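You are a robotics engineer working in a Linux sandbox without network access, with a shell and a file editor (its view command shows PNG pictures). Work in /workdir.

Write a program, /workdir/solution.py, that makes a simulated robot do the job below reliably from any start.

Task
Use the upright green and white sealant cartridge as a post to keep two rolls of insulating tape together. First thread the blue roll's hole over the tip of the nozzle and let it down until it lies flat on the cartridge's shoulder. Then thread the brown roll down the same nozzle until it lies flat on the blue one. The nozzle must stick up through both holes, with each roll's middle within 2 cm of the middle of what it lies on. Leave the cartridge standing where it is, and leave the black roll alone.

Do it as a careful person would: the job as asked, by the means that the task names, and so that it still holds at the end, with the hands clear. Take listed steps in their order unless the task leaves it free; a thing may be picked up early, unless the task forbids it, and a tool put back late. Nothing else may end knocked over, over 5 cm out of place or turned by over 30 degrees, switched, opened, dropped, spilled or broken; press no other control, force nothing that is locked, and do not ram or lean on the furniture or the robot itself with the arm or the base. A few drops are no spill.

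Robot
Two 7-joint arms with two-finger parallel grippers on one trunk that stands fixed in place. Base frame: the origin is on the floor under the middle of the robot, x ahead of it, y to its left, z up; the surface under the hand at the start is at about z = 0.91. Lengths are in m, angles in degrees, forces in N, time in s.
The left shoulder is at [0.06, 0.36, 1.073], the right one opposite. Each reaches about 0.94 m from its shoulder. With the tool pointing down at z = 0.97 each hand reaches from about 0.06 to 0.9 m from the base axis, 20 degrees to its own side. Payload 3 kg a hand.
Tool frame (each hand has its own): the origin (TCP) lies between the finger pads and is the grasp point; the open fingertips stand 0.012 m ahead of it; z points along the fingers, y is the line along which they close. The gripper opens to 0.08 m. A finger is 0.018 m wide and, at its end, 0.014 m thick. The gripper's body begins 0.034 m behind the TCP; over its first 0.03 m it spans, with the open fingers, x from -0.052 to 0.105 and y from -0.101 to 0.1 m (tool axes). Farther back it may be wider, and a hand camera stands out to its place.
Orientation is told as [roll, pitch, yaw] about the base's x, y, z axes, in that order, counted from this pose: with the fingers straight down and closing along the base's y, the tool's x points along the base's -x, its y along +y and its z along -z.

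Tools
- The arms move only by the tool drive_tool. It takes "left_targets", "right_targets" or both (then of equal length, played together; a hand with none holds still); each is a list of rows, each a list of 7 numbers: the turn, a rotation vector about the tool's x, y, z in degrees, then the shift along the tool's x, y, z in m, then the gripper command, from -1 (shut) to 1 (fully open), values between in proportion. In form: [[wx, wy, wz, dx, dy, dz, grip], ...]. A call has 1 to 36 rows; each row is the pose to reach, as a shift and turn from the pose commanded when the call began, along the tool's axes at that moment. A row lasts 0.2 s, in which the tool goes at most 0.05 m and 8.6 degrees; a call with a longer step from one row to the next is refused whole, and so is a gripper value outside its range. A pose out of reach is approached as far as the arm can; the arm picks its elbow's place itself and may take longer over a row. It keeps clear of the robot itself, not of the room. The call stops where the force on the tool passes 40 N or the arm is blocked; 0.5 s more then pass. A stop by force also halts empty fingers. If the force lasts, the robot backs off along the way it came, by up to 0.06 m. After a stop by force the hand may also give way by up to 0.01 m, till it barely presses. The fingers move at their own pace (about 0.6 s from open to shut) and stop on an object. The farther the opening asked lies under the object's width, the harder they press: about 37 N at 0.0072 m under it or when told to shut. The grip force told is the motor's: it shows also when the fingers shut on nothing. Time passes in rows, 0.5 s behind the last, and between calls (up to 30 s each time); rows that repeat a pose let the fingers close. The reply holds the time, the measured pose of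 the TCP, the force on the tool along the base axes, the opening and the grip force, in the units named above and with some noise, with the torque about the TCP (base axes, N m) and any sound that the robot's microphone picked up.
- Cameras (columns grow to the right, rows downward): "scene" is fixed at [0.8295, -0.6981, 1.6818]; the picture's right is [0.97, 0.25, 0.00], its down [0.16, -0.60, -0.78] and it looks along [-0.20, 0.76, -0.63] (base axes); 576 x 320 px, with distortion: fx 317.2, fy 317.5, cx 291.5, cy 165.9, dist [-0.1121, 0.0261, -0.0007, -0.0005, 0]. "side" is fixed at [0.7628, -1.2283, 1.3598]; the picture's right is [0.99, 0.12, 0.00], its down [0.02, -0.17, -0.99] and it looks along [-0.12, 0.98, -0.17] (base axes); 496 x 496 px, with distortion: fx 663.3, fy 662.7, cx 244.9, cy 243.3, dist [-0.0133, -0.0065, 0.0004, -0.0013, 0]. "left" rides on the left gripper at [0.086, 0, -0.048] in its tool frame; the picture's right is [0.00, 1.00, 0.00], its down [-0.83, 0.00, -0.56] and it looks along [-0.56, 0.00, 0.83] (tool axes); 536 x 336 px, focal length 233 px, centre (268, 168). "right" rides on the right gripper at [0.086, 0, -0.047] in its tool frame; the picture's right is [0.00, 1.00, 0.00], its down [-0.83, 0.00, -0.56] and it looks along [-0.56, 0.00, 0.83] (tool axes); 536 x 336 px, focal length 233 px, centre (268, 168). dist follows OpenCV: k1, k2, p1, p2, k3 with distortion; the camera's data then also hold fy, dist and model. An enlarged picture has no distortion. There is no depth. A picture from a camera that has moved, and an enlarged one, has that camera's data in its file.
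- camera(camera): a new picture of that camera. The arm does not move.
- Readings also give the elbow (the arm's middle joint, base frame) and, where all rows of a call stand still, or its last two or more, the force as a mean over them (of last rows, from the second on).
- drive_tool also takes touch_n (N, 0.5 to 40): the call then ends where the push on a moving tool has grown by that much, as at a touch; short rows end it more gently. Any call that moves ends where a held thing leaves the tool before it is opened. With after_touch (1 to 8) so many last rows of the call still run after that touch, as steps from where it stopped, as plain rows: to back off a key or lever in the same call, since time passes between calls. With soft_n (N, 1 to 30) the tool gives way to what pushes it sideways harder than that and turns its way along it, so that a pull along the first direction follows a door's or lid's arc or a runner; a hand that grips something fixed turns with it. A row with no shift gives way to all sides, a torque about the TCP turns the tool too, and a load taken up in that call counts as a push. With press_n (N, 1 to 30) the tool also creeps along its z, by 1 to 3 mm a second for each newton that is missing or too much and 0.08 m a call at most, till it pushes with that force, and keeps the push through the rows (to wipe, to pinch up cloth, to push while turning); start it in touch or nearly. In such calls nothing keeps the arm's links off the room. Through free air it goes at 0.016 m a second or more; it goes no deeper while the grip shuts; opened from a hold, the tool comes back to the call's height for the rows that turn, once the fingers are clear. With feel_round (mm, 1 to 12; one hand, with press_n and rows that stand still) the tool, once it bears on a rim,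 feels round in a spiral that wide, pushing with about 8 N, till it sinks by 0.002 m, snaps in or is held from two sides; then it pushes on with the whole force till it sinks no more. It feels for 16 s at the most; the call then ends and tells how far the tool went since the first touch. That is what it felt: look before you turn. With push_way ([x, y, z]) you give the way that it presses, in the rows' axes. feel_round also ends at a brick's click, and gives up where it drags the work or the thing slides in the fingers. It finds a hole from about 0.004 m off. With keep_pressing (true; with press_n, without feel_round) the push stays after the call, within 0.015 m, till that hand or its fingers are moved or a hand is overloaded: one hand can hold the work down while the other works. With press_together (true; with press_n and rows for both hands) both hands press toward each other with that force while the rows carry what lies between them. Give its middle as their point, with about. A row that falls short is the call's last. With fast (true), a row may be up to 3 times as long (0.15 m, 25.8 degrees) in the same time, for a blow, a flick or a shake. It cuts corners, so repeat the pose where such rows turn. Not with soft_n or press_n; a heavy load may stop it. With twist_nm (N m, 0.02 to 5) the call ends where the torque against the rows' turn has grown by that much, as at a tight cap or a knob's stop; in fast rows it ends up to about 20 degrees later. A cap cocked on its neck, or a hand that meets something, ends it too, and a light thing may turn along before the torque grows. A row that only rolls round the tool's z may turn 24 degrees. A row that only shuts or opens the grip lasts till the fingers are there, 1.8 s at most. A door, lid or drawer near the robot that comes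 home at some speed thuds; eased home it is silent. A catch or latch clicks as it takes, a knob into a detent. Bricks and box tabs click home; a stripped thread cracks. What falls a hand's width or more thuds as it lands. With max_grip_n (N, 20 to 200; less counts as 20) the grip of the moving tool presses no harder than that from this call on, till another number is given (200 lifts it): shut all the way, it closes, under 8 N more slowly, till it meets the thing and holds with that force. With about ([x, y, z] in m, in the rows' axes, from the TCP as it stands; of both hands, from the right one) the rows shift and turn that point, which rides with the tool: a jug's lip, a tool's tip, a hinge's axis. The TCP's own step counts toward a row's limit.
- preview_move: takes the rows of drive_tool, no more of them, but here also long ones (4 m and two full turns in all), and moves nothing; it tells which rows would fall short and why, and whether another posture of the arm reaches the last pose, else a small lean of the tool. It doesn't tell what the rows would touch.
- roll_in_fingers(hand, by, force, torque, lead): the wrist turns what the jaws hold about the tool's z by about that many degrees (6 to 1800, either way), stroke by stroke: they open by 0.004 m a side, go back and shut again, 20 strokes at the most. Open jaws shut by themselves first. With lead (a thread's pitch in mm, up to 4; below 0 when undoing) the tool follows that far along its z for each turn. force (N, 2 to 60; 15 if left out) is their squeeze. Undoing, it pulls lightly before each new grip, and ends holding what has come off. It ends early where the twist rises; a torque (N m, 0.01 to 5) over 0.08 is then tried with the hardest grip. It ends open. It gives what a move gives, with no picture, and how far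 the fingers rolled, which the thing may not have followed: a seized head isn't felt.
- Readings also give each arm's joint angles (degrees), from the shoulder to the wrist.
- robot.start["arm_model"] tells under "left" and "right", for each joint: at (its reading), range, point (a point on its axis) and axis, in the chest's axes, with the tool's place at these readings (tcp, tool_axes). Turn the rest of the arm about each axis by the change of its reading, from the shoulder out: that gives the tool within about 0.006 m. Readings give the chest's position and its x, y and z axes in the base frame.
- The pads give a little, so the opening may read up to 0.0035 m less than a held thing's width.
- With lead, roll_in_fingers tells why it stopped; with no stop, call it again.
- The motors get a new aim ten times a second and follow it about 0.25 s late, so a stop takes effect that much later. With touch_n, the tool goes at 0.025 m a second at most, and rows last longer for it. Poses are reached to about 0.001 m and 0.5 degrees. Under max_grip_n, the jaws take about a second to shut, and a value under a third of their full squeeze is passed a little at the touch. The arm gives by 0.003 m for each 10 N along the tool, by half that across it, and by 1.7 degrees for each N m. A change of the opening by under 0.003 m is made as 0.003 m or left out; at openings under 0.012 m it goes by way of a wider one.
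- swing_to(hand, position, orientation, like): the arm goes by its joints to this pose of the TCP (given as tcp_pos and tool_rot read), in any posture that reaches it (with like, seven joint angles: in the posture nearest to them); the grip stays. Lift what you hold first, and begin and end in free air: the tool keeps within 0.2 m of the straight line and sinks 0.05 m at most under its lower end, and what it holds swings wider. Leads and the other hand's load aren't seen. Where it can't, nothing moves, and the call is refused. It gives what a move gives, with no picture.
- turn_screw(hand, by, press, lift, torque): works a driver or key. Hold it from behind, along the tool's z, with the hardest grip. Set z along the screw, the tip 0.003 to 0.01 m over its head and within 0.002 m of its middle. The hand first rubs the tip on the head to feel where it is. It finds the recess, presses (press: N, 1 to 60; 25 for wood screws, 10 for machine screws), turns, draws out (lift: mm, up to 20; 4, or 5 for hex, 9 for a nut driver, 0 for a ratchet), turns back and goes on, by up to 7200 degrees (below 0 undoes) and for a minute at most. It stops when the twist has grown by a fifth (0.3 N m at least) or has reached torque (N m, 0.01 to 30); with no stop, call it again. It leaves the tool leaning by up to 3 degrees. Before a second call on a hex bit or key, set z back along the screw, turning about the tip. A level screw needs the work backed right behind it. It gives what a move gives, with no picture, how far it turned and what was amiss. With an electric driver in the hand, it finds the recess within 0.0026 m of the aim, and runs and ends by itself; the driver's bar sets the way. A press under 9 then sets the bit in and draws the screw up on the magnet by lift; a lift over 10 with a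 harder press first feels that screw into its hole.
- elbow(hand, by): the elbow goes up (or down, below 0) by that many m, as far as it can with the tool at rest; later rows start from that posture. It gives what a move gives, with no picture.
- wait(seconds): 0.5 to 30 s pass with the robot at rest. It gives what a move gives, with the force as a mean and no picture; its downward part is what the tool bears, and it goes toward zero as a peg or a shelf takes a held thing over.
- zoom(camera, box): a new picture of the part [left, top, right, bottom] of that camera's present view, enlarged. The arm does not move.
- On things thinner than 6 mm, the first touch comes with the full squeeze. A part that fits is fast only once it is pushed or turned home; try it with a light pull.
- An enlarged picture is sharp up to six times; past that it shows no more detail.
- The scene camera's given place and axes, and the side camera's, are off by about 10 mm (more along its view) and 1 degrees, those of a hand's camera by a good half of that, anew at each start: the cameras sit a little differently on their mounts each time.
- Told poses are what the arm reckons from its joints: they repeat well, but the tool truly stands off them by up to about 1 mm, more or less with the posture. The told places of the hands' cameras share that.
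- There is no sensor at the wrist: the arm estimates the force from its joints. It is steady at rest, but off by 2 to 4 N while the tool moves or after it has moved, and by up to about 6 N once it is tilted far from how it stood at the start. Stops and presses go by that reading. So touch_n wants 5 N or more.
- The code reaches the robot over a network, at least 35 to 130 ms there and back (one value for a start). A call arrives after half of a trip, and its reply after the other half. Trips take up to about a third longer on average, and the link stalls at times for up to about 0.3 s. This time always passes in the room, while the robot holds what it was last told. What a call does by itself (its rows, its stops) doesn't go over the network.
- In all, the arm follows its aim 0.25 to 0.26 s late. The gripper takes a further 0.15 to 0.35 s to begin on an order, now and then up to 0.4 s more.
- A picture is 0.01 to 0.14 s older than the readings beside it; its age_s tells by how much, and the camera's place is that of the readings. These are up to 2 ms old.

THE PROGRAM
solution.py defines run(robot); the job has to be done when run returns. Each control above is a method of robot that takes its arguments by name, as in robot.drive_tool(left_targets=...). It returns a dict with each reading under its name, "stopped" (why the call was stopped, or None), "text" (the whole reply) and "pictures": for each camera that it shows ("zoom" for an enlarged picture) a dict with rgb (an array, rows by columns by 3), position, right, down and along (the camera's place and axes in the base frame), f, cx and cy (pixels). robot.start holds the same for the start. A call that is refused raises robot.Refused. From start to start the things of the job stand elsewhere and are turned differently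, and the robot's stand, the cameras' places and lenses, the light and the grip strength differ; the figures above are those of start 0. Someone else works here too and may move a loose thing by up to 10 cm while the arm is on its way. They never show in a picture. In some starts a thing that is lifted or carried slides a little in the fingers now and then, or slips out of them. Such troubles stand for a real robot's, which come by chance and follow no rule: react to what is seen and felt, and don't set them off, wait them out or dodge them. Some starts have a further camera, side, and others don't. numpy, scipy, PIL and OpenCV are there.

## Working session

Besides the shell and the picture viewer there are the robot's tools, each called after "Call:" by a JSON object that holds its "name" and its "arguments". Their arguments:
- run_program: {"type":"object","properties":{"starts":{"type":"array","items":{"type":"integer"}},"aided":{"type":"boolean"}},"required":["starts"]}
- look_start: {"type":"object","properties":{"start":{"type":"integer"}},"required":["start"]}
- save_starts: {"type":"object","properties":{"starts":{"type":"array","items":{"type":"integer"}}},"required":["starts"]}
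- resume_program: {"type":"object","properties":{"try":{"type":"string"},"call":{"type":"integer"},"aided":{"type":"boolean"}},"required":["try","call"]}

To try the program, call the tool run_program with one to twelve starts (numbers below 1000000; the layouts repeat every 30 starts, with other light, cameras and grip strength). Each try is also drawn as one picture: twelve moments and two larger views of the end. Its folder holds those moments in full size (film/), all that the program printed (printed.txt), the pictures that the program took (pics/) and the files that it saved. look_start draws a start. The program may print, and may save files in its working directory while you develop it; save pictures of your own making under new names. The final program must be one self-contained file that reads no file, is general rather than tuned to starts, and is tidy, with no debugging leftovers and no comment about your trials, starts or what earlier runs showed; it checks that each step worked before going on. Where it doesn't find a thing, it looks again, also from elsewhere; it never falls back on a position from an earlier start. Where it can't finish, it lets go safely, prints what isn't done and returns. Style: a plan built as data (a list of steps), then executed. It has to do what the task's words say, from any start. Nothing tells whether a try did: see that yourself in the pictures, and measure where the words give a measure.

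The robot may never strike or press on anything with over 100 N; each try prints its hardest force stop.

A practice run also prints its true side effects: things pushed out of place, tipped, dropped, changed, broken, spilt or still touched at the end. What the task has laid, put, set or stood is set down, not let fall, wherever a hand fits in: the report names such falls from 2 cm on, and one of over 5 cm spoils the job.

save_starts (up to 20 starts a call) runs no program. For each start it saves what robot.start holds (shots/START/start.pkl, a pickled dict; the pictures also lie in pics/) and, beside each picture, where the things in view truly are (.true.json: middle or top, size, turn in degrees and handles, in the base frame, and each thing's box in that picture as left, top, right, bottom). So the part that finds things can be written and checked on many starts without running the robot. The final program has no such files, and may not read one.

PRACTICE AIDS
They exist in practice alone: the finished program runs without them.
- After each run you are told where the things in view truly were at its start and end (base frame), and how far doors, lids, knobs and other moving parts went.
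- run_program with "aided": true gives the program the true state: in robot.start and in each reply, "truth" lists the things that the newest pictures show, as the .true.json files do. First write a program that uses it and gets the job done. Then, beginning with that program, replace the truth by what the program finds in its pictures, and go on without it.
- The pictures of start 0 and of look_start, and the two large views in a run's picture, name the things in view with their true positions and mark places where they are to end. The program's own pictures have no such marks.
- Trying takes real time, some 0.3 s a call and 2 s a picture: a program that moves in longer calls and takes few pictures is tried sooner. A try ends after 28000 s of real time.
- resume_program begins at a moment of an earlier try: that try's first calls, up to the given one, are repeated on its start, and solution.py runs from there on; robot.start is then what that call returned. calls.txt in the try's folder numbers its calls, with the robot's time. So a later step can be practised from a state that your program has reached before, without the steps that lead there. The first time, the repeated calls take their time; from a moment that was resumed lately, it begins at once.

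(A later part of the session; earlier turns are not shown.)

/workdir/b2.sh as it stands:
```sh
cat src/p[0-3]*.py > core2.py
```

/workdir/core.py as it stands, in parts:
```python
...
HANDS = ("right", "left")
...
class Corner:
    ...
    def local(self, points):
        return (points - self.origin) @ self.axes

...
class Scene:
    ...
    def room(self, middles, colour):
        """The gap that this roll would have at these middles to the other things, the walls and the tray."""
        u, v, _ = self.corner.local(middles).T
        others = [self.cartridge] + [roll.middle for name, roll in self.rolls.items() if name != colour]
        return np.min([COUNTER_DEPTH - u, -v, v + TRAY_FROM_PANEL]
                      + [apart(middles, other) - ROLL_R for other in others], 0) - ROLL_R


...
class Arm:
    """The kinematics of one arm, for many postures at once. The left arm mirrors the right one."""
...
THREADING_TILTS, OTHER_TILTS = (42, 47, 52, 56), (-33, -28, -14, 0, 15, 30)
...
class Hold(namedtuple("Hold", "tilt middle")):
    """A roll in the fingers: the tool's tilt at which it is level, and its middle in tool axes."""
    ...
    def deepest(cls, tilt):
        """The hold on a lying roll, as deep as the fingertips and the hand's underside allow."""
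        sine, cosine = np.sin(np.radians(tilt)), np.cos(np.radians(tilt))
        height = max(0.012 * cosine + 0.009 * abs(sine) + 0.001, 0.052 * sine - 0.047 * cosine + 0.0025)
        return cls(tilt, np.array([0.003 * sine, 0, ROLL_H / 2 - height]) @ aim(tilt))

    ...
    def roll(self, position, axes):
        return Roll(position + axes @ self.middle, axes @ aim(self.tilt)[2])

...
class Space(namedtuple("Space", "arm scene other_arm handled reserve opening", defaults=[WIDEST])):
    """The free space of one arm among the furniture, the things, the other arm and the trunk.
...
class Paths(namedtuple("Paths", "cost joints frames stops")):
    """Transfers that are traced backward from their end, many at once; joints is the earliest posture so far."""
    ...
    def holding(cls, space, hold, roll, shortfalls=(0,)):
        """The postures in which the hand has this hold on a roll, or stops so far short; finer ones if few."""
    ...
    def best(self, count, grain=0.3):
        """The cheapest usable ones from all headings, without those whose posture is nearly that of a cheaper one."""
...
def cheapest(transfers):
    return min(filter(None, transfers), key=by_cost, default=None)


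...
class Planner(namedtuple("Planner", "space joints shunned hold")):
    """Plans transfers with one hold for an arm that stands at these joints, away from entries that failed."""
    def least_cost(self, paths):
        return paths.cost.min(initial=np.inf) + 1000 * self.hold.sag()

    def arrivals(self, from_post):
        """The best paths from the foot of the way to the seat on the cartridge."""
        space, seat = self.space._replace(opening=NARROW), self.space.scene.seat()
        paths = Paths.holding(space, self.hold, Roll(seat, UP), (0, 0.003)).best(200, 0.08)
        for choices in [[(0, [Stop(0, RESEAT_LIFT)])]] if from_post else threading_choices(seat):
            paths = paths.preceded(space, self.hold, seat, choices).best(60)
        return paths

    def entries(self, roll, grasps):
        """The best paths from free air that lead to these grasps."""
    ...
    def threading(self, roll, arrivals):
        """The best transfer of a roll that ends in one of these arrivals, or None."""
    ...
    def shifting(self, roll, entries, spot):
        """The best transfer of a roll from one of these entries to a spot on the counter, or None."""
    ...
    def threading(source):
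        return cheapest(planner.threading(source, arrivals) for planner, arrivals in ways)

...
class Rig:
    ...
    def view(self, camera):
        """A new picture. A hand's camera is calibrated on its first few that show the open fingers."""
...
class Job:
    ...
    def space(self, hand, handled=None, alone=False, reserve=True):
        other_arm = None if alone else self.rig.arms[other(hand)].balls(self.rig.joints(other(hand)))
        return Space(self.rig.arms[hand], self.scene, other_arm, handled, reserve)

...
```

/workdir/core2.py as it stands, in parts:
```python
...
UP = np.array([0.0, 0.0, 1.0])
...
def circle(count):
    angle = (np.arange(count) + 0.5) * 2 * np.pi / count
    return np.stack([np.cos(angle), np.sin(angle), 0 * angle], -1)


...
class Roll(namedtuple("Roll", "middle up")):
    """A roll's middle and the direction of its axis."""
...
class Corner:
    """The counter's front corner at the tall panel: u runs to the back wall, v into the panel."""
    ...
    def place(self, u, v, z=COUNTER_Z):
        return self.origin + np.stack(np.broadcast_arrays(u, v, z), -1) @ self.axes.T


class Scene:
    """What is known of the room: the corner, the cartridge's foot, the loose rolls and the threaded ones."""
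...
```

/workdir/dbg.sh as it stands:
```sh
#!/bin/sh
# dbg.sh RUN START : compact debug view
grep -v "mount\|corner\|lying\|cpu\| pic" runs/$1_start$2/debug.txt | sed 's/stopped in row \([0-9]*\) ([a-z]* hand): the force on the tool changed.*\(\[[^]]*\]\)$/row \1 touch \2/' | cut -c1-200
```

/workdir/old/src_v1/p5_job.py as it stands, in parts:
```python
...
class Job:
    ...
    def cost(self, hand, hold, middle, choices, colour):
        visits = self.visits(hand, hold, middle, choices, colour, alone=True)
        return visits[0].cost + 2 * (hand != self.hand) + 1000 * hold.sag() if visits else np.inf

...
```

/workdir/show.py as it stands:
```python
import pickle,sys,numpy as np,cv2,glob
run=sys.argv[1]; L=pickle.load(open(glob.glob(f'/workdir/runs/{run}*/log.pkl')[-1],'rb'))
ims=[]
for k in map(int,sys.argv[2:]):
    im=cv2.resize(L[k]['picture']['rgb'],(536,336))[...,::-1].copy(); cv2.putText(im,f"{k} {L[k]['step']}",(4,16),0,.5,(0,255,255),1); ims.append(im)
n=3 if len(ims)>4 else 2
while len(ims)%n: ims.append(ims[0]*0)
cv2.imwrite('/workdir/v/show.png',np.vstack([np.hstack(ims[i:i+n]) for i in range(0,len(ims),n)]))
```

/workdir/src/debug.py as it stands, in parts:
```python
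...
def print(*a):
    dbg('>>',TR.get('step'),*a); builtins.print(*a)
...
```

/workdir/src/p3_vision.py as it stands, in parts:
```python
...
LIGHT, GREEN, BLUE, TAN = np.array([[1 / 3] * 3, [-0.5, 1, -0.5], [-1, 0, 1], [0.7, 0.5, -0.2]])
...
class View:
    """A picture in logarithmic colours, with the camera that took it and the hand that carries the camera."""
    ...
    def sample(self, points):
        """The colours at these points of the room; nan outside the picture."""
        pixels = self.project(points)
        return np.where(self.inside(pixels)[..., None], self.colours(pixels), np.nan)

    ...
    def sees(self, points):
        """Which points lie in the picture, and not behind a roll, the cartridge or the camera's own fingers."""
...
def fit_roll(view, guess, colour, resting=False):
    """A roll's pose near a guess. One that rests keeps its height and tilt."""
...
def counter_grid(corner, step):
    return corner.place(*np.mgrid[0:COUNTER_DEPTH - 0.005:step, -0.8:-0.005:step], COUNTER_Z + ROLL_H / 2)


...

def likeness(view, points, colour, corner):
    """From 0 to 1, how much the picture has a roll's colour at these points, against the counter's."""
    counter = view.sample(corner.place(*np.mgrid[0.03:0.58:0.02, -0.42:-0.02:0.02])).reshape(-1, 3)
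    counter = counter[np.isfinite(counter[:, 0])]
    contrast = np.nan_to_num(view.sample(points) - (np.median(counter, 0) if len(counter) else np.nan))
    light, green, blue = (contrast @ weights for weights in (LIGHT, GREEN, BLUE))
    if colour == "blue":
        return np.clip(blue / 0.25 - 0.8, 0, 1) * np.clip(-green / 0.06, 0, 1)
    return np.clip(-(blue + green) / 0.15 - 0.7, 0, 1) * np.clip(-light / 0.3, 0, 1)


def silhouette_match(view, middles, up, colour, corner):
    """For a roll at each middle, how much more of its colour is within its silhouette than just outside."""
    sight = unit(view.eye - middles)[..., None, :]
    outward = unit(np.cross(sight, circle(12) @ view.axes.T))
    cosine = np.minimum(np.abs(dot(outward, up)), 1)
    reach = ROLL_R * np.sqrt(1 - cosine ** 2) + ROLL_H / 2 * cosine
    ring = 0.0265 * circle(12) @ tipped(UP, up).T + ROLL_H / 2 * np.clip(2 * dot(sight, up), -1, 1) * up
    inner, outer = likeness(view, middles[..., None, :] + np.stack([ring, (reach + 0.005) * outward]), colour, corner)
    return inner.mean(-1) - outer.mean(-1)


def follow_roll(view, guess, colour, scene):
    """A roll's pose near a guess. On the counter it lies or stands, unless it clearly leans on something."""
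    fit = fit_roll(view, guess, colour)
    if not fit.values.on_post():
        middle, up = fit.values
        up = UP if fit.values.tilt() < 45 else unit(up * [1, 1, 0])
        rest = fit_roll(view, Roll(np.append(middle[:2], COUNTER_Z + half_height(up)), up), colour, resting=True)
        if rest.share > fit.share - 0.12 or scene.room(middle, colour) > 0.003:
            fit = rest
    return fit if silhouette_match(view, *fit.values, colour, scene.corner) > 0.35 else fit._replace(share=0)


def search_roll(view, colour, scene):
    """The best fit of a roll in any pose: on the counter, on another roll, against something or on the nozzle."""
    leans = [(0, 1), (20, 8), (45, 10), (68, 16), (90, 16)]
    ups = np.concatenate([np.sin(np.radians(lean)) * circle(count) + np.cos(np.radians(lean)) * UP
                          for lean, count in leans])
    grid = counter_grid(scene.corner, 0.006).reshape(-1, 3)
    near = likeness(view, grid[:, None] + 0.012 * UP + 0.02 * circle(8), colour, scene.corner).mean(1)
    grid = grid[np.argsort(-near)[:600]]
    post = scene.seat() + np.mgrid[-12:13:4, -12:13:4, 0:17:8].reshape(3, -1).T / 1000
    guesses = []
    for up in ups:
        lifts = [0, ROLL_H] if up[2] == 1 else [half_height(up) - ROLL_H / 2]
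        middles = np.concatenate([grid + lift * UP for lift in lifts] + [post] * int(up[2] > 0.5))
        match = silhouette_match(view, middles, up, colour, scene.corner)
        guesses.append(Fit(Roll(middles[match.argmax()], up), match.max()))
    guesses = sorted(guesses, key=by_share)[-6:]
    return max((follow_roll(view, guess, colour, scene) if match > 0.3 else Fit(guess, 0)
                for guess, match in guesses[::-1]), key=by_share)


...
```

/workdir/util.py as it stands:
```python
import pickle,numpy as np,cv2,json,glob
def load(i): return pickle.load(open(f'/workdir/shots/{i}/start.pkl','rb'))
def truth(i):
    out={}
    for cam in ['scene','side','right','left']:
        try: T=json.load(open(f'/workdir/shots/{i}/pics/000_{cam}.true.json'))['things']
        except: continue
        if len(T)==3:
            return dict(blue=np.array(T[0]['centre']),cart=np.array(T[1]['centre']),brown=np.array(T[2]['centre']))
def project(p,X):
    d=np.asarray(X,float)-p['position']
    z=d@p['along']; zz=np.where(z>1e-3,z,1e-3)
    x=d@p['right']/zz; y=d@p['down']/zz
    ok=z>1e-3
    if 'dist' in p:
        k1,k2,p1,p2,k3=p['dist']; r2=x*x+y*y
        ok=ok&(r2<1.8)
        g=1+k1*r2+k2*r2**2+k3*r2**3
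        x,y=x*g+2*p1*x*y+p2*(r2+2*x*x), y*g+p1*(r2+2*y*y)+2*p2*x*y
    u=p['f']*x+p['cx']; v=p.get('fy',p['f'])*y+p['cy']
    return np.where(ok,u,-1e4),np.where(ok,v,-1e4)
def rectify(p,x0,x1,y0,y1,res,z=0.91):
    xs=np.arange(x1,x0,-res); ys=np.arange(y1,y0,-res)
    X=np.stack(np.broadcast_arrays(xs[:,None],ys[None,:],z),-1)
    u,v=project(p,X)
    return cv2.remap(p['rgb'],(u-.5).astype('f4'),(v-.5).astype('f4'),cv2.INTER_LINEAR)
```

View /workdir/v/show.png

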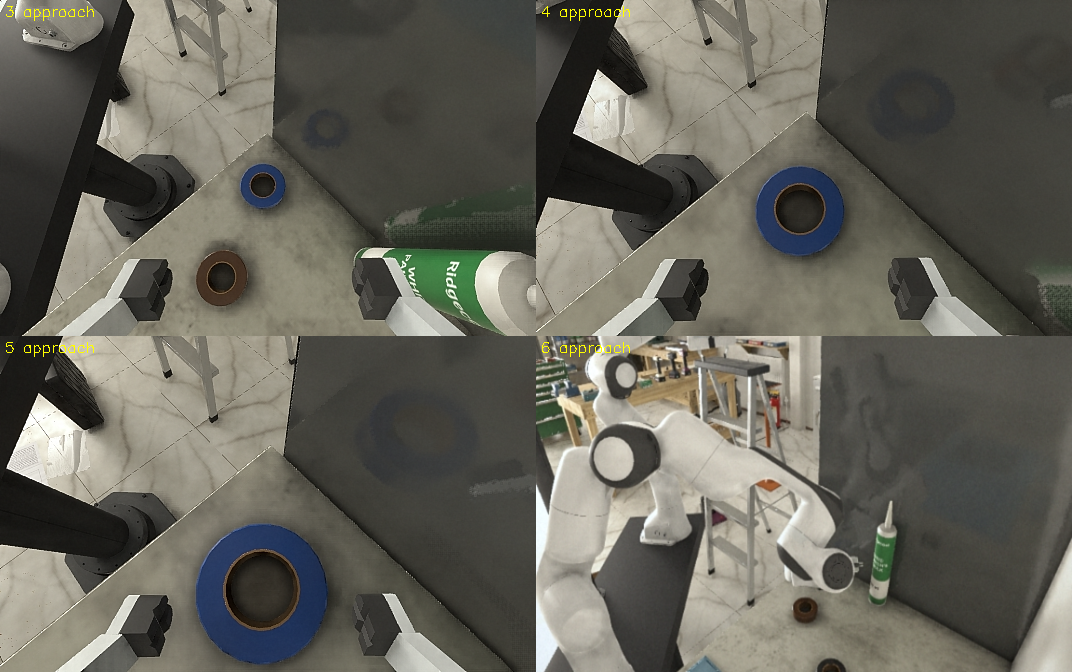

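```bash
cd /workdir && python3 - <<'EOF'
p='src/p3_vision.py'; s=open(p).read()
old=s[s.index('def likeness('):s.index('    light, green, blue = (contrast @ weights')]
new='''def counter_colour(view, corner):
    """The colour of the lighter part of the counter in a picture; nan if that shows none of it."""
    points = corner.place(*np.mgrid[0.01:0.6:0.012, -0.43:-0.005:0.012].reshape(2, -1))
    colours = view.sample(points[view.sees(points)])
    if not len(colours):
        return np.full(3, np.nan)
    return np.median(colours[colours @ LIGHT >= np.median(colours @ LIGHT)], 0)


def likeness(view, points, colour, counter):
    """From 0 to 1, how much the picture has a roll's colour at these points, against the counter's."""
    contrast = np.nan_to_num(view.sample(points) - counter)
'''
s=s.replace(old,new)
s=s.replace('def silhouette_match(view, middles, up, colour, corner):','def silhouette_match(view, middles, up, colour, counter):')
s=s.replace('(reach + 0.005) * outward]), colour, corner)','(reach + 0.005) * outward]), colour, counter)')
s=s.replace('''    return fit if silhouette_match(view, *fit.values, colour, scene.corner) > 0.35 else fit._replace(share=0)''','''    match = silhouette_match(view, *fit.values, colour, counter_colour(view, scene.corner))
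    return fit if match > 0.35 else fit._replace(share=0)''')
s=s.replace('''    grid = counter_grid(scene.corner, 0.006).reshape(-1, 3)
    near = likeness(view, grid[:, None] + 0.012 * UP + 0.02 * circle(8), colour, scene.corner).mean(1)''','''    grid, counter = counter_grid(scene.corner, 0.006).reshape(-1, 3), counter_colour(view, scene.corner)
    near = likeness(view, grid[:, None] + 0.012 * UP + 0.02 * circle(8), colour, counter).mean(1)''')
s=s.replace('silhouette_match(view, middles, up, colour, scene.corner)','silhouette_match(view, middles, up, colour, counter)')
open(p,'w').write(s)
EOF
cat > t_fol.py <<'EOF'
import pickle,glob,sys
from core2 import *
np.set_printoptions(precision=1,suppress=True,linewidth=200)
def scene_of(e):
    s=Scene(); s.corner=Corner(*e['corner']); s.cartridge=e['cartridge']; s.rolls={k:Roll(*r) for k,r in e['rolls'].items()}; s.threaded={k:Roll(*r) for k,r in e['threaded'].items()}; return s
if __name__=='__main__':
  rows=[]
  for d in sorted(sum((glob.glob('runs/%s_*'%a) for a in sys.argv[1:]),[])):
    for k,e in enumerate(pickle.load(open(d+'/log.pkl','rb'))[:60]):
        c=e['subject']
        if e['step'] in('approach','inspect') and e['tool'] and c in e['rolls']:
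            s=scene_of(e); v=View(e['picture'],e['tool'],e['mount']); v.screening_rolls=list(s.threaded.values()); v.cartridge=s.cartridge
            f=fit_roll(v,s.rolls[c],c); cc=counter_colour(v,s.corner); m=silhouette_match(v,*f.values,c,cc)
            o='brown' if c=='blue' else 'blue'
            wrong=max([silhouette_match(v,*s.rolls[n],c,cc) for n in s.rolls if n!=c],default=0)
            rows.append((m,f.share,wrong,d[5:],k,e['step'],c))
  print(len(rows))
  for key,sg in ((0,1),(1,1),(2,-1)):
    print()
    for r in sorted(rows,key=lambda r:sg*r[key])[:10]: print('%.2f %.2f %.2f'%r[:3],*r[3:])
EOF
sh b2.sh; OMP_NUM_THREADS=1 python3 t_fol.py 019 020
```

```text
198

-0.17 0.02 0.00 020_start6 4 approach blue
0.11 0.07 0.00 020_start6 5 approach blue
0.63 0.96 0.00 020_start4 41 inspect brown
0.64 1.00 0.00 020_start12 30 approach blue
0.67 1.00 0.00 020_start12 5 approach blue
0.75 0.91 0.00 020_start15 31 approach brown
0.77 0.96 0.00 019_start0 20 inspect brown
0.78 1.00 0.00 020_start12 20 approach blue
0.80 0.96 0.22 020_start6 30 inspect brown
0.80 0.89 0.00 020_start7 25 inspect brown

-0.17 0.02 0.00 020_start6 4 approach blue
0.11 0.07 0.00 020_start6 5 approach blue
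0.91 0.83 0.00 020_start8 10 inspect blue
1.00 0.84 0.00 020_start15 8 approach blue
0.91 0.85 0.00 020_start9 10 inspect blue
0.91 0.86 0.00 019_start2 10 inspect blue
0.90 0.88 0.00 019_start3 10 inspect blue
0.92 0.89 0.00 020_start11 11 inspect blue
0.94 0.89 0.00 020_start13 10 inspect blue
0.92 0.89 0.00 020_start7 16 inspect blue

0.96 0.91 0.22 020_start6 21 inspect blue
0.80 0.96 0.22 020_start6 30 inspect brown
1.00 0.96 0.13 020_start5 11 approach brown
0.82 0.97 0.01 020_start10 19 inspect brown
1.00 0.98 0.00 019_start0 3 approach blue
1.00 0.98 0.00 019_start0 4 approach blue
1.00 1.00 0.00 019_start0 5 approach blue
0.97 0.94 0.00 019_start0 11 inspect blue
1.00 0.94 0.00 019_start0 12 approach brown
1.00 0.94 0.00 019_start0 13 approach brown
```

```bash
cd /workdir && for s in 4 6 15; do echo == $s; ./dbg.sh 020 $s | grep -v "  cart "; done
```

```text
== 4
PLAN l52 cost 16.9 35>12 post n=9 foot [  9.  -18.2] lean 9 entry [ 85.6  22.4 -66.6 103.8 -34.8  43.6 -98.3]
     roll blue [-1.  -1.8  0.5] 0/0
     roll blue [-0.1 -0.3  0.5] 0/0
     roll blue [-0.2 -0.1  0.5] 0/0
  grip 0.056 t=22.7 w 66.5 F 40.8 z 925.8 [-0.4 -0.2  1.2] [-0.4 -0.3  1.2] gap 21.3
     HOLD 0.91 [ 2.3  0.1 -6.1] 50.6 err [-0.3  0.3 -0.3] 1/0
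     HOLD 0.94 [ 2.5 -0.2 -6.3] 50.5 err [0.5 0.  0.2] 0/1
     HOLD 0.80 [ 2.  -0.3 -6. ] 50.3 err [-0.  -0.1  0.7] 9/7
     nozzle 1.00 [-0.  -0.7]
     HOLD 0.89 [ 2.6 -0.2 -6.3] 50.9 err [ 0.6 -0.8 -0.2] 0/2
  grip 0.080 t=36.3 w 80.0 F 0.0 z 1142.5 [-0.5  1.1  0.7] [-0.9  1.1  0.2] gap 14.9
     roll blue [-0.1 -0.2 -0.9] 0/0
ACCEPT? blue [-1.6  0.2 -0.9] tilt 0.3
PLAN l52 cost 17.1 -42>0 post n=9 foot [  9. -20.] lean 9 entry [ -19.9   22.2   52.5  107.2  -10.8    8.6 -190.3]
     roll brown [-0.2 -0.6  0.5] 0/0
     roll brown [-0.1 -0.6  0.5] 0/0
     roll brown [-0.2 -0.8  0.5] 0/0
  grip 0.056 t=56.1 w 66.5 F 41.3 z 925.5 [-0.6  1.5  2.1] [-0.3  1.5  2.1] gap 11.7
     HOLD 0.89 [ 1.8 -0.6 -6.5] 51.2 err [ 0.  -1.3  0.1] 1/0
   STOP carry 58.9 drive_tool stopped in row 5 (left hand): the held thing left the tool; the commanded pose is now the measured one [-0.3 -0.4  0.5]
>> carry Setback: the brown roll slipped out of the fingers
  grip 0.080 t=60.3 w 80.0 F 0.1 z 960.1 [-0.3 -0.4  0.5] [-1.2  0.9  0.3] gap 36.1
     search brown 0.96 [-0.8  0.3  0.5] 0/0
     roll brown [-0.8  0.3  0.5] 0/0
PLAN l52 cost 15.4 -28>2 post n=9 foot [  9.  -20.1] lean 9 entry [  33.9   12.5   -5.7  110.6    1.     5.  -179.5]
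     roll brown [-1.   0.1  0.5] 0/0
     roll brown [-0.5 -0.   0.5] 0/0
     roll brown [-0.6 -0.2  0.5] 0/0
  grip 0.056 t=76.1 w 66.7 F 41.3 z 925.1 [-0.6 -0.4  2.1] [ 0.1 -0.6  1.6] gap 12.1
   dls dev carry [  24.1   46.7    4.3   88.2   -6.1   -6.8 -178.4] [ 0.6 -0.1  0.2  0.1  5.3 -0.  -4.9]
     HOLD 0.95 [ 2.6  0.7 -5.7] 51.3 err [ 0.6 -0.9  0.3] 1/0
   STOP carry 79.2 drive_tool stopped in row 6 (left hand): the held thing left the tool; the commanded pose is now the measured one [-1.2  0.4  1.7]
>> carry Setback: the brown roll slipped out of the fingers
  grip 0.080 t=80.7 w 80.0 F 0.0 z 961.1 [-1.2  0.4  1.7] [-1.7  0.5  2. ] gap 40.0
     search brown 0.94 [-0.7 -0.1  0.5] 0/0
     roll brown [-0.7 -0.1  0.5] 0/0
PLAN l52 cost 14.7 -18>0 post n=9 foot [  9.  -20.1] lean 9 entry [  55.3   11.9  -33.6  113.9    3.4    4.4 -175.3]
     roll brown [-0.6 -0.1  0.5] 0/0
   dls dev approach [  34.2   33.8  -11.5  104.6   10.8   -9.5 -181.3] [-0.1 -0.1 -0.7  0.2 -4.7 -0.   4.5]
     roll brown [-0.5 -0.2  0.5] 0/0
     roll brown [-0.1 -0.3  0.5] 0/0
  grip 0.056 t=96.1 w 66.7 F 41.3 z 925.6 [-0.1  1.6  2.1] [-0.1  1.6  2. ] gap 10.2
     HOLD 0.94 [ 1.6 -0.7 -6. ] 51.0 err [ 0.  -0.8 -0.6] 1/0
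   STOP carry 99.3 drive_tool stopped in row 6 (left hand): the held thing left the tool; the commanded pose is now the measured one [-0.8 -0.1  0.6]
   dls dev carry [  34.6   44.7  -24.8   96.4   10.1   -6.8 -166.5] [ 0.5  0.2  0.2 -0.3  4.9  0.1 -4.5]
>> carry Setback: the brown roll slipped out of the fingers
  grip 0.080 t=100.5 w 80.0 F 0.1 z 960.7 [-0.8 -0.1  0.6] [-1.2 -0.4  0.1] gap 23.1
     search brown 0.93 [-0.2  0.   0.5] 0/0
     roll brown [-0.2  0.   0.5] 0/0
PLAN l52 cost 14.8 -10>0 post n=9 foot [  9. -20.] lean 9 entry [  61.6   11.9  -45.9  115.9    4.1    4.2 -173.5]
     roll brown [-0.4  0.5  0.5] 0/0
   dls dev approach [  30.6   32.6  -13.2  106.9   13.9  -10.2 -182.5] [-0.  -0.1 -0.8  0.2 -4.4 -0.   4.3]
     roll brown [-0.5 -0.1  0.5] 0/0
     roll brown [ 0.1 -0.2  0.5] 0/0
  grip 0.056 t=115.5 w 66.5 F 41.0 z 925.8 [-0.8  1.1  1.9] [-0.9  1.3  1.4] gap 11.0
     HOLD 0.93 [ 1.5 -0.6 -6.5] 50.8 err [ 0.3 -0.7  0.1] 1/0
>> carry Setback: the brown roll slipped out of the fingers
  grip 0.080 t=119.3 w 80.0 F 0.1 z 960.9 [ 0.3 -1.1  0.8] [ 0.4 -0.7  0.9] gap 23.6
     search brown 0.91 [-0.7 -0.3  0.5] 0/0
     roll brown [-0.7 -0.3  0.5] 0/0
PLAN l52 cost 14.6 -0>0 post n=9 foot [  9.  -20.1] lean 9 entry [  82.4   24.3  -70.1  113.7   25.2    8.3 -178.6]
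   drift [  82.4   24.3  -70.1  113.7   25.2    8.3 -178.6] [-1.6 -2.   1.7  0.5 -6.6 -0.5  4.6]
     roll brown [-0.4  0.   0.5] 0/0
   dls dev approach [  45.7   37.4  -31.8  105.1   26.7   -6.9 -179.7] [-0.4 -0.3 -0.2  0.5 -5.1 -0.2  4.6]
     roll brown [-0.5 -0.4  0.5] 0/0
     roll brown [-0.7 -0.2  0.5] 0/0
  grip 0.056 t=134.7 w 66.7 F 41.0 z 925.1 [-1.6  1.9  1.4] [-1.5  1.7  1.8] gap 10.5
     HOLD 0.90 [ 2.1 -0.4 -5.7] 51.4 err [-0.5 -0.1 -0.6] 1/0
     HOLD 0.91 [ 1.7 -0.4 -5.3] 51.4 err [ 0.  -0.5  0.1] 0/1
     HOLD 0.76 [ 2.  -0.4 -5.7] 51.5 err [-0.6 -0.9  0.1] 9/8
     nozzle 1.00 [-0.2 -0.7]
     HOLD 0.90 [ 1.6 -0.5 -6.1] 51.1 err [ 0.2 -0.8 -0.2] 0/1
  grip 0.080 t=146.9 w 79.6 F 0.0 z 1161.2 [0.5 0.  1.8] [ 0.2 -0.2  1.4] gap 16.7
     roll brown [-0.5 -0.3 -0.7] 1/0
ACCEPT? brown [-1.1  0.5 -0.7] tilt 0.6
>> inspect Done: both rolls lie on the cartridge, with the nozzle through their holes.
== 6
PLAN l-33 cost 45.2 132>103 RELAY [82.4  0.9 92. ] n=7 foot [0.  3.5] lean 0 entry [ 54.2  79.  -92.3  57.1 107.8  77.1 -52.4]
   drift [ 48.6   7.2  10.1  53.4  36.6  61.6 -30. ] [-7.4  0.3  8.9  0.  -2.2 -0.3  0.6]
     roll blue [-1.4 -1.4  0.5] 0/0
     search blue 0.75 [-0.7 -2.3  0.5] 0/0
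     roll blue [-0.7 -2.3  0.5] 0/0
>> approach Setback: the blue roll lies differently now
  grip 0.080 t=37.2 w 80.0 F 0.0 z 984.6 [-1.9 -1.2 -0.5] [-2.4 -1.1 -2.3] gap 10.2
PLAN l47 cost 16.4 10>40 RELAY [58.3 13.1 92. ] n=7 foot [0.  3.5] lean 0 entry [  79.4   32.2  -65.5   98.9    4.4   26.1 -144.8]
     search blue 0.94 [-2.  -0.9  0.5] 0/0
     roll blue [-2.  -0.9  0.5] 0/0
>> approach Setback: the blue roll lies differently now
PLAN l42 cost 21.9 30>45 RELAY [64.2 13.3 91.9] n=7 foot [0.  3.5] lean 0 entry [  77.4   38.5  -66.5   87.1    2.1   47.8 -125.9]
     roll blue [-1.6 -1.4  0.5] 0/0
     roll blue [-0.5 -1.1  0.5] 0/0
     roll blue [ 0.3 -0.4  0.5] 0/0
  grip 0.056 t=118.0 w 67.1 F 42.5 z 926.0 [ 1.  -1.2 -1.4] [ 0.4 -1.8 -2.1] gap 6.2
     HOLD 0.75 [ 3.2 -0.4 -5.5] 41.0 err [ 0.1 -0.1  0.6] 1/0
     HOLD 0.76 [ 3.9  0.4 -5.4] 41.1 err [0.8 0.5 0.9] 0/1
  grip 0.080 t=125.5 w 79.9 F 0.0 z 926.2 [ 0.1 -3.1  0.1] [ 1.7 -1.6  0.5] gap 20.5
     roll blue [ 0.5 -0.   0.5] 0/0
PLAN l52 cost 14.4 35>-2 post n=9 foot [  9.  -18.2] lean 0 entry [ 81.9  -4.9 -37.8 118.2 -60.1  68.2 -75.5]
     roll blue [0.6 0.5 0.5] 0/0
     roll blue [1.1 0.4 0.5] 0/0
     roll blue [ 0.8 -0.   0.5] 0/0
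  grip 0.056 t=146.6 w 66.2 F 43.3 z 925.7 [ 1.9 -3.1 -1.7] [ 1.8 -3.  -1.5] gap 19.3
     HOLD 0.89 [ 2.4  0.  -5.4] 50.5 err [1.  0.1 0.9] 1/1
     HOLD 0.94 [ 2.6 -0.6 -5.2] 50.5 err [ 1.1 -0.5  1.2] 0/2
     HOLD 0.95 [ 3.2 -0.7 -5.3] 50.8 err [ 0.3 -0.7  0.6] 0/1
     nozzle 0.98 [ 0.6 -0.2]
     HOLD 0.97 [ 2.9 -0.8 -5.3] 50.7 err [ 0.6 -0.7  1.1] 0/1
  grip 0.080 t=162.4 w 80.0 F 0.0 z 1142.4 [3.3 0.7 0.7] [ 0.5 -1.6 -3.3] gap 15.7
     roll blue [ 1.  -0.3  0.3] 0/0
ACCEPT? blue [-1.6 -0.4  0.3] tilt 0.2
PLAN r52 cost 19.0 -55>5 post n=9 foot [  9.  -20.1] lean 0 entry [ 21.7  -0.9  23.4 113.1 -50.9  83.8 -66.4]
     roll brown [ 0.9 -0.2  0.5] 0/0
     roll brown [0.2 0.2 0.5] 0/0
     roll brown [-0.   0.   0.5] 0/0
  grip 0.056 t=199.3 w 66.7 F 43.0 z 925.0 [2.8 0.7 1. ] [2.5 2.  1.3] gap 7.9
     HOLD 0.88 [ 3.5 -0.3 -5.5] 51.2 err [ 0.2 -0.3  0.4] 1/0
     HOLD 0.92 [ 3.2  0.2 -5.3] 51.5 err [-0.4  0.5 -0. ] 0/1
     HOLD 0.95 [ 3.2  0.4 -5.5] 51.4 err [-0.  -0.2  0.6] 0/0
     nozzle 0.96 [0.1 0.7]
     HOLD 0.93 [ 3.   0.3 -5.4] 51.2 err [-0.9  0.5  0. ] 0/1
  grip 0.080 t=213.9 w 79.7 F 0.1 z 1160.7 [5.  3.2 4.7] [4.7 3.1 4.4] gap 19.0
     roll brown [-0.2  0.5 -0.4] 0/0
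ACCEPT? brown [-2.7  0.3 -0.4] tilt 0.2
>> inspect Done: both rolls lie on the cartridge, with the nozzle through their holes.
== 15
PLAN l52 cost 16.7 58>30 post n=9 foot [  9.  -18.2] lean 9 entry [ 96.5  35.5 -64.4  86.4 -20.6  80.9 -82.6]
     roll blue [-2.1 -2.8  0.5] 0/0
     roll blue [-0.7 -1.2  0.5] 0/0
     roll blue [-0.4 -0.8  0.5] 0/0
  grip 0.056 t=22.4 w 66.4 F 44.9 z 925.6 [-1.  -1.   0.5] [-0.9 -1.   0.7] gap 22.7
     HOLD 0.36 [  4.7  -1.6 -28.8] 56.2 err [-3.8  1.   0.9] 4/19
>> carry Setback: the blue roll does not sit properly in the fingers
   STOP carry 24.1 drive_tool stopped in row 1 (left hand): the held thing left the tool; the commanded pose is now the measured one [-0.8 -1.7  1.5]
   STOP carry 26.0 drive_tool row 7 touch [-1.8  0.3  2.4]
   STOP carry 27.2 drive_tool row 3 touch [ 0.3 -1.   1.7]
  grip 0.080 t=28.6 w 80.1 F 0.1 z 943.1 [ 0.3 -1.   1.7] [-0.2 -1.7  1.7] gap 40.0
PLAN l52 cost 13.7 60>30 post n=9 foot [  9.  -18.2] lean 9 entry [ 88.8  31.2 -53.4  81.3 -26.8  87.4 -78.5]
     roll blue [-1.9 -3.2  0.5] 0/0
     roll blue [-0.5 -1.1  0.5] 0/0
     roll blue [-0.3 -0.7  0.5] 0/0
  grip 0.056 t=43.6 w 66.0 F 44.8 z 925.8 [-0.8 -1.3  1. ] [-1.8 -0.5  2.5] gap 22.7
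     HOLD 0.90 [ 3.3 -0.  -6.7] 51.2 err [0.1 0.  0.3] 1/0
     HOLD 0.90 [ 3.6  0.6 -6.1] 50.8 err [-0.3  0.4  0.4] 0/1
   STOP thread 48.4 drive_tool stopped in row 5 (left hand): the held thing left the tool; the commanded pose is now the measured one [-2.2 -0.8  0.1]
>> thread Setback: the blue roll slipped out of the fingers
  grip 0.080 t=49.7 w 80.1 F 0.0 z 1043.4 [-2.2 -0.8  0.1] [-1.  -0.2  1.8] gap 52.4
     search blue 0.98 [-2.3 -1.7  0.5] 0/0
     roll blue [-2.3 -1.7  0.5] 0/0
PLAN l52 cost 12.9 30>18 post n=9 foot [  9.  -18.1] lean 0 entry [ 80.6  26.8 -54.8  94.  -32.4  48.3 -98.7]
     roll blue [-2.4 -1.2  0.5] 0/0
     roll blue [-0.7  0.1  0.5] 0/0
     roll blue [-0.2  0.5  0.5] 0/0
  grip 0.056 t=65.3 w 67.1 F 45.0 z 925.7 [-1.3  0.2  0.1] [-0.6  0.4 -1.1] gap 20.3
   STOP carry 66.4 drive_tool stopped in row 3 (left hand): the held thing left the tool; the commanded pose is now the measured one [-0.9 -1.2  1.5]
>> carry Setback: the blue roll slipped out of the fingers
  grip 0.080 t=67.8 w 80.1 F 0.1 z 960.3 [-0.9 -1.2  1.5] [-0.5 -0.5  0.5] gap 53.0
     search blue 0.94 [-2.4 -0.8  0.5] 0/0
     roll blue [-2.4 -0.8  0.5] 0/0
PLAN l52 cost 12.6 30>20 post n=9 foot [  9.  -18.2] lean 0 entry [ 76.4  24.5 -49.2  93.8 -36.6  49.6 -96.6]
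     roll blue [-2.7 -1.5  0.5] 0/0
     roll blue [-0.7 -0.1  0.5] 0/0
     roll blue [-0.3  0.2  0.5] 0/0
  grip 0.056 t=82.6 w 67.1 F 44.6 z 924.4 [-1.4  0.3  2.1] [-1.1 -0.1  1.6] gap 21.6
     HOLD 0.91 [ 3.2  0.8 -5. ] 50.8 err [-0.7  0.4 -0.1] 1/1
     HOLD 0.81 [ 3.3  0.8 -5. ] 50.6 err [-0.1  1.   0.2] 0/1
     HOLD 0.79 [ 2.4  0.8 -4.6] 50.7 err [-0.6  0.4  0. ] 0/1
     nozzle 1.00 [-1.1 -0. ]
     HOLD 0.91 [ 2.3  0.8 -5.2] 50.9 err [-0.1  0.8  0.2] 0/1
  grip 0.080 t=96.3 w 79.6 F 0.1 z 1141.8 [-0.5 -2.3  0.3] [-0.5 -2.4  0.5] gap 14.4
     roll blue [-1.5  0.  -1.5] 1/1
ACCEPT? blue [-1.2 -0.8 -1.5] tilt 1.1
PLAN l47 cost 25.5 -65>2 post n=9 foot [  9.  -20.1] lean 0 entry [ -23.1   25.    66.   129.1  -25.6   -1.9 -187.3]
     roll brown [0.8 2.4 0.5] 0/0
     roll brown [0.5 2.1 0.5] 0/0
     roll brown [0.8 1.8 0.5] 0/0
  grip 0.056 t=115.3 w 66.0 F 45.2 z 926.7 [-0.8 -0.6  1.6] [-0.8 -0.7  1.6] gap 12.4
     HOLD 0.82 [ 2.7  2.2 -6.9] 46.1 err [1.2 1.8 0.6] 1/0
     HOLD 0.72 [ 3.7  1.2 -6.1] 46.8 err [-0.5  0.9  0.4] 1/1
     HOLD 0.88 [ 3.9  1.5 -6.1] 46.3 err [0.4 0.9 0.4] 1/0
     nozzle 1.00 [-0.5  0.8]
     HOLD 0.91 [ 3.6  1.3 -6.5] 45.9 err [0.1 1.2 0.9] 0/0
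  grip 0.080 t=130.8 w 80.1 F 0.0 z 1162.0 [ 0.1 -1.5  1.9] [ 1.3 -1.4  0.6] gap 16.1
     roll brown [-2.   0.7 -1.3] 2/1
ACCEPT? brown [-0.3 -0.  -1.3] tilt 1.9
>> inspect Done: both rolls lie on the cartridge, with the nozzle through their holes.
```

```bash
cd /workdir && python3 show.py 020_start6 3 4 5 6 7 8; python3 - <<'EOF'
import pickle
L=pickle.load(open('/workdir/runs/020_start6/log.pkl','rb'))
for k in range(2,9): print(k,L[k]['clock'],[(t['centre'],t['tilt']) for t in L[k]['truth']])
EOF
head -30 runs/020_start6/calls.txt | tr '\n' ';'
```

```text
2 0.0 [([0.881, 0.048, 0.919], 0), ([0.671, -0.04, 1.051], 0), ([0.591, -0.183, 0.919], 0)]
3 34.0 [([0.881, 0.048, 0.919], 0), ([0.671, -0.04, 1.051], 0), ([0.591, -0.183, 0.919], 0), ([0.867, -0.08, 0.919], 0)]
4 35.7 [([0.856, 0.104, 0.919], 0), ([0.671, -0.04, 1.051], 0), ([0.591, -0.183, 0.919], 0), ([0.867, -0.08, 0.919], 0)]
5 78.6 [([0.841, 0.137, 0.919], 0), ([0.671, -0.04, 1.051], 0), ([0.591, -0.183, 0.919], 0), ([0.867, -0.08, 0.919], 0)]
6 110.0 [([0.841, 0.137, 0.919], 0), ([0.671, -0.04, 1.051], 0), ([0.591, -0.183, 0.919], 0), ([0.867, -0.08, 0.919], 0)]
7 112.4 [([0.841, 0.137, 0.919], 0), ([0.671, -0.04, 1.051], 0), ([0.591, -0.183, 0.919], 0), ([0.867, -0.08, 0.919], 0)]
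8 114.0 [([0.841, 0.137, 0.919], 0), ([0.671, -0.04, 1.051], 0), ([0.591, -0.183, 0.919], 0), ([0.867, -0.08, 0.919], 0)]
1 0.1 s camera;2 0.2 s camera;3 0.4 s camera;4 17.8 s swing_to;5 19.4 s swing_to;6 22.8 s swing_to;7 24.3 s swing_to;8 27.0 s swing_to;9 28.5 s swing_to;10 30.9 s swing_to;11 32.8 s swing_to;12 34.0 s swing_to;13 34.2 s camera;14 35.7 s drive_tool;15 35.8 s camera;16 37.2 s drive_tool;17 38.4 s drive_tool;18 40.6 s drive_tool;19 72.4 s swing_to;20 73.9 s swing_to;21 76.2 s swing_to;22 78.6 s swing_to;23 78.7 s camera;24 110.0 s swing_to;25 110.1 s camera;26 112.4 s drive_tool;27 112.5 s camera;28 114.0 s drive_tool;29 114.1 s camera;30 114.3 s camera;
```

View /workdir/v/show.png

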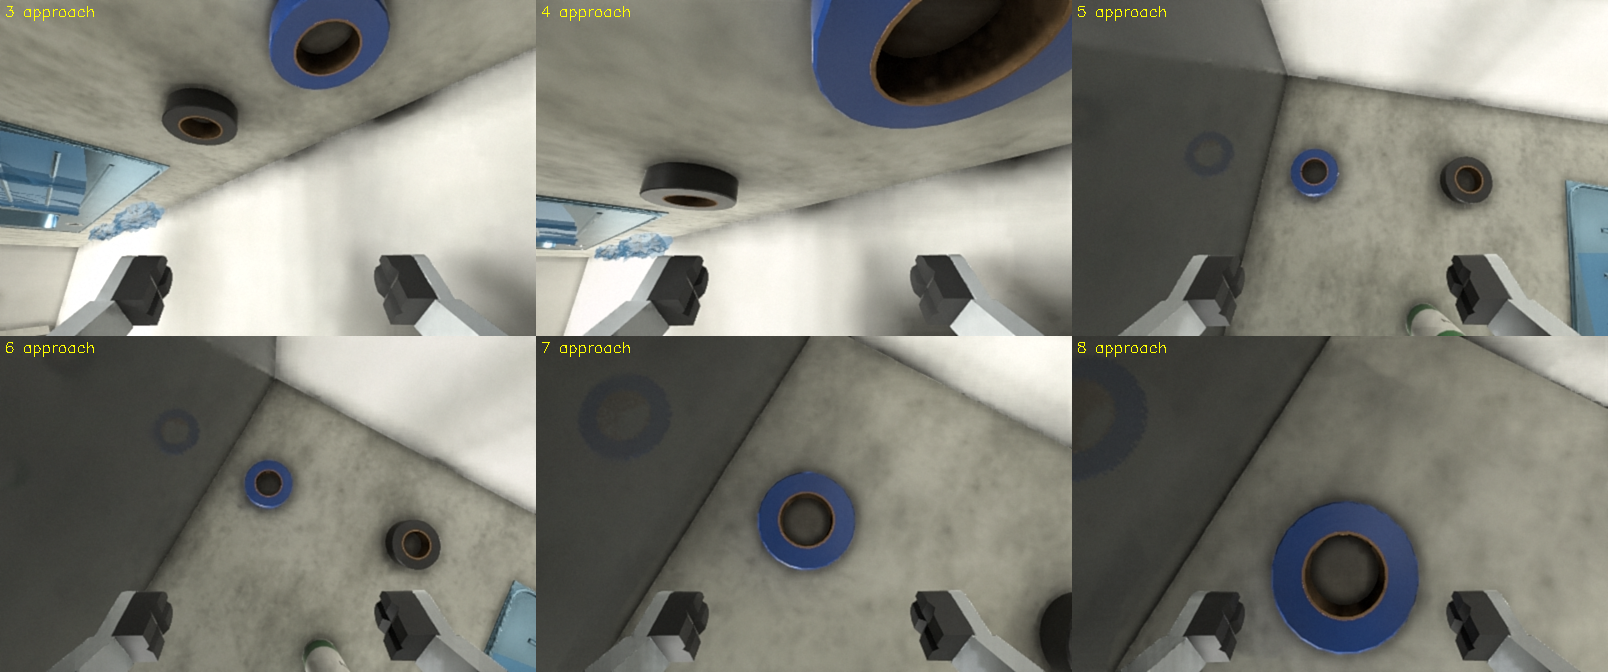

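```bash
cd /workdir && cat t_pass.py; cat t_r8.py; sed -n 1,30p t_plan.py
```

```text
from t_plan import *
for i in map(int,sys.argv[1:]):
    s=scene_of(i); st=load(i)
    for col in('blue','brown'):
      for n in range(3):
        t=time.time()
        b=plan_pass([Planner(Space(Arm(h),s,None,col,True),np.radians(st[h+'_joint angles']),[],Hold.deepest(t)) for h in HANDS for t in THREADING_TILTS+OTHER_TILTS],s,col)
        hd=lambda f:np.degrees(np.arctan2(f[1,0],f[0,0]))
        print(i,col,b and '%s%d cost %.1f %.0f>%.0f %s lean %d'%(b.hand[0],b.hold.tilt,b.cost,hd(b.frames[0]),hd(b.frames[1]),'post' if b.threads() else 'RELAY %s'%(b.middles[1]*100),b.stops[-2][2]),'%.0fs'%(time.time()-t),flush=True)
        if not b or b.threads(): break
        s.rolls[col]=Roll(b.middles[1],UP)
      s.threaded[col]=Roll(s.seat(),UP); del s.rolls[col]
from t_r3 import *
i=19; s=scene_of(i); st=load(i)
PL=[Planner(Space(Arm(h),s,None,'blue',True),np.radians(st[h+'_joint angles']),[],Hold.deepest(t)) for h in HANDS for t in THREADING_TILTS+OTHER_TILTS]
W=[(p,p.arrivals(False)) for p in PL if p.hold.tilt>40]
for xy in ((.673,.004),(.748,.079),(.748,.04),(.748,0),(.71,.06)):
    r=Roll(np.array([*xy,.9195]),UP)
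    print(xy,' '.join('%s%d:%s'%(p.space.arm.hand[0],p.hold.tilt,'%.0f'%b.cost if (b:=p.threading(r,a)) else '-') for p,a in W),'|',' '.join('%s%d:%.0f'%(p.space.arm.hand[0],p.hold.tilt,c) for p in PL if (c:=p.least_cost(Paths.holding(p.space,p.hold,r)))<99))
from util import *; from core2 import *
import feas,time,sys
np.set_printoptions(precision=0,suppress=True,linewidth=200)
def scene_of(i):
    T=truth(i); s=Scene(); s.corner=Corner(*feas.room(i).pose); s.cartridge=np.array([*T['cart'][:2],.91])
    s.rolls={k:Roll(np.array([*m[:2],.9195]),UP) for k,m in dict(blue=T['blue'],brown=T['brown'],black=feas.RM[i]['black']).items()}; return s
if __name__=='__main__':
  for i in map(int,sys.argv[1:]):
    s=scene_of(i); st=load(i); t=time.time()
    for col in('blue','brown'):
        line=''; best=None
        for h in HANDS:
            A=Arm(h); q=np.radians(st[h+'_joint angles'])
            for tilt in (42,47,52,56):
                H=Hold.deepest(tilt); sp=Space(A,s,handled=col)
                a=plan_arrivals(Space(A,s,handled=col,opening=NARROW,reserve=sp.reserve),H,s.seat(),threading_choices(s.seat()))
                b=plan_transfer(sp,H,s.rolls[col],s.seat(),a,q)
                line+=' %s%d:%2s/%2s'%(h[0],tilt,'%.0f'%a.cost[0] if len(a.cost) else '-','%.0f'%b.cost if b else '-')
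                if b and (not best or b.cost<best.cost): best=b
        hd=lambda f:np.degrees(np.arctan2(f[1,0],f[0,0]))
        print('%2d %5s'%(i,col),line,'|',best and '%s%d %.0f>%.0f foot %.2f %.2f lean %d'%(best.hand[0],best.hold.tilt,hd(best.frames[0]),hd(best.frames[1]),best.stops[FOOT][0],best.stops[FOOT][1]+s.seat()[2]-.9195,best.stops[-2][2]),'%.0fs'%(time.time()-t),flush=True)
        s.threaded[col]=Roll(s.seat(),UP); del s.rolls[col]
```

```bash
cd /workdir && cat > t_r9.py <<'EOF'
from t_plan import *
np.set_printoptions(precision=3)
for i in map(int,sys.argv[1:]):
    s=scene_of(i); st=load(i); col='blue'; roll=s.rolls[col]
    print(i,'corner',s.corner.pose,'cart',s.cartridge,{k:r.middle[:2] for k,r in s.rolls.items()})
    PL=[Planner(Space(Arm(h),s,None,col,True),np.radians(st[h+'_joint angles']),[],Hold.deepest(t)) for h in HANDS for t in THREADING_TILTS+OTHER_TILTS]
    t=time.time(); W=[(p,p.arrivals(False)) for p in PL if p.hold.tilt>40]; print('arr',['%s%d:%.0f'%(p.space.arm.hand[0],p.hold.tilt,p.least_cost(a)) for p,a in W],'%.1fs'%(time.time()-t))
    t=time.time(); G=sorted(((p,Paths.holding(p.space,p.hold,roll)) for p in PL),key=lambda x:Planner.least_cost(*x)); print('grasp',['%s%d:%.0f'%(p.space.arm.hand[0],p.hold.tilt,p.least_cost(a)) for p,a in G],'%.1fs'%(time.time()-t))
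    t=time.time(); F=[(p,p.entries(roll,a.best(40,.1)).best(20,.1)) for p,a in G[:6]]; print('entry',['%s%d:%.0f'%(p.space.arm.hand[0],p.hold.tilt,a.cost.min(initial=np.inf)) for p,a in F],'%.1fs'%(time.time()-t))
    spots=np.concatenate([roll.middle+r*circle(n) for r,n in ((.05,8),(.09,12),(.13,14),(.18,16),(.24,18),(.31,20))])
    u,v,_=s.corner.local(spots).T
    spots=spots[(s.room(spots,col)>.015)&(u>.06)]
    t=time.time(); S=[cheapest(p.shifting(roll,e,sp) for p,e in F if len(e.cost)) for sp in spots]; print(len(spots),'%.1fs'%(time.time()-t))
    for sh in sorted(filter(None,S),key=by_cost):
        r=Roll(sh.middles[1],UP); t=time.time()
        quick=min(p.least_cost(a)+Paths.holding(p.space,p.hold,r).cost.min(initial=np.inf) for p,a in W if len(a.cost)); t1=time.time()-t
        o=cheapest(p.threading(r,a) for p,a in W)
        print('%s%d %.0f'%(sh.hand[0],sh.hold.tilt,sh.cost),r.middle[:2],'quick %.0f'%quick,o and '%s%d %.0f'%(o.hand[0],o.hold.tilt,o.cost),'%.1f %.1fs'%(t1,time.time()-t-t1),flush=True)
EOF
export OMP_NUM_THREADS=1; python3 t_r9.py 19 > /tmp/a19 & python3 t_r9.py 27 > /tmp/a27; wait; cat /tmp/a19 /tmp/a27
```

```text
19 corner [ 0.453  0.159 -0.   ] cart [ 0.598 -0.034  0.91 ] {'blue': array([0.735, 0.123]), 'brown': array([ 0.496, -0.038]), 'black': array([ 0.84 , -0.134])}
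arr ['r42:12', 'r47:11', 'r52:10', 'r56:13', 'l42:12', 'l47:11', 'l52:10', 'l56:13'] 5.2s
grasp ['r-28:17', 'r-33:19', 'r42:inf', 'r47:inf', 'r52:inf', 'r56:inf', 'r-14:inf', 'r0:inf', 'r15:inf', 'r30:inf', 'l42:inf', 'l47:inf', 'l52:inf', 'l56:inf', 'l-33:inf', 'l-28:inf', 'l-14:inf', 'l0:inf', 'l15:inf', 'l30:inf'] 1.3s
entry ['r-28:40', 'r-33:40', 'r42:inf', 'r47:inf', 'r52:inf', 'r56:inf'] 1.7s
31 5.4s
r-28 51 [0.671 0.059] quick 18 None 2.1 2.9s
r-28 64 [0.679 0.006] quick 12 r47 23 0.7 0.9s
27 corner [ 0.65   0.209 -0.   ] cart [0.765 0.006 0.91 ] {'blue': array([0.747, 0.154]), 'brown': array([ 0.705, -0.131]), 'black': array([ 1.096, -0.07 ])}
arr ['r42:12', 'r47:11', 'r52:10', 'r56:13', 'l42:12', 'l47:11', 'l52:10', 'l56:13'] 3.0s
grasp ['l-14:7', 'l-28:10', 'r-28:10', 'r-33:17', 'l-33:17', 'r42:inf', 'r47:inf', 'r52:inf', 'r56:inf', 'r-14:inf', 'r0:inf', 'r15:inf', 'r30:inf', 'l42:inf', 'l47:inf', 'l52:inf', 'l56:inf', 'l0:inf', 'l15:inf', 'l30:inf'] 1.4s
entry ['l-14:9', 'l-28:19', 'r-28:29', 'r-33:33', 'l-33:33', 'r42:inf'] 1.0s
18 22.4s
l-14 13 [0.793 0.135] quick inf None 0.4 0.4s
```

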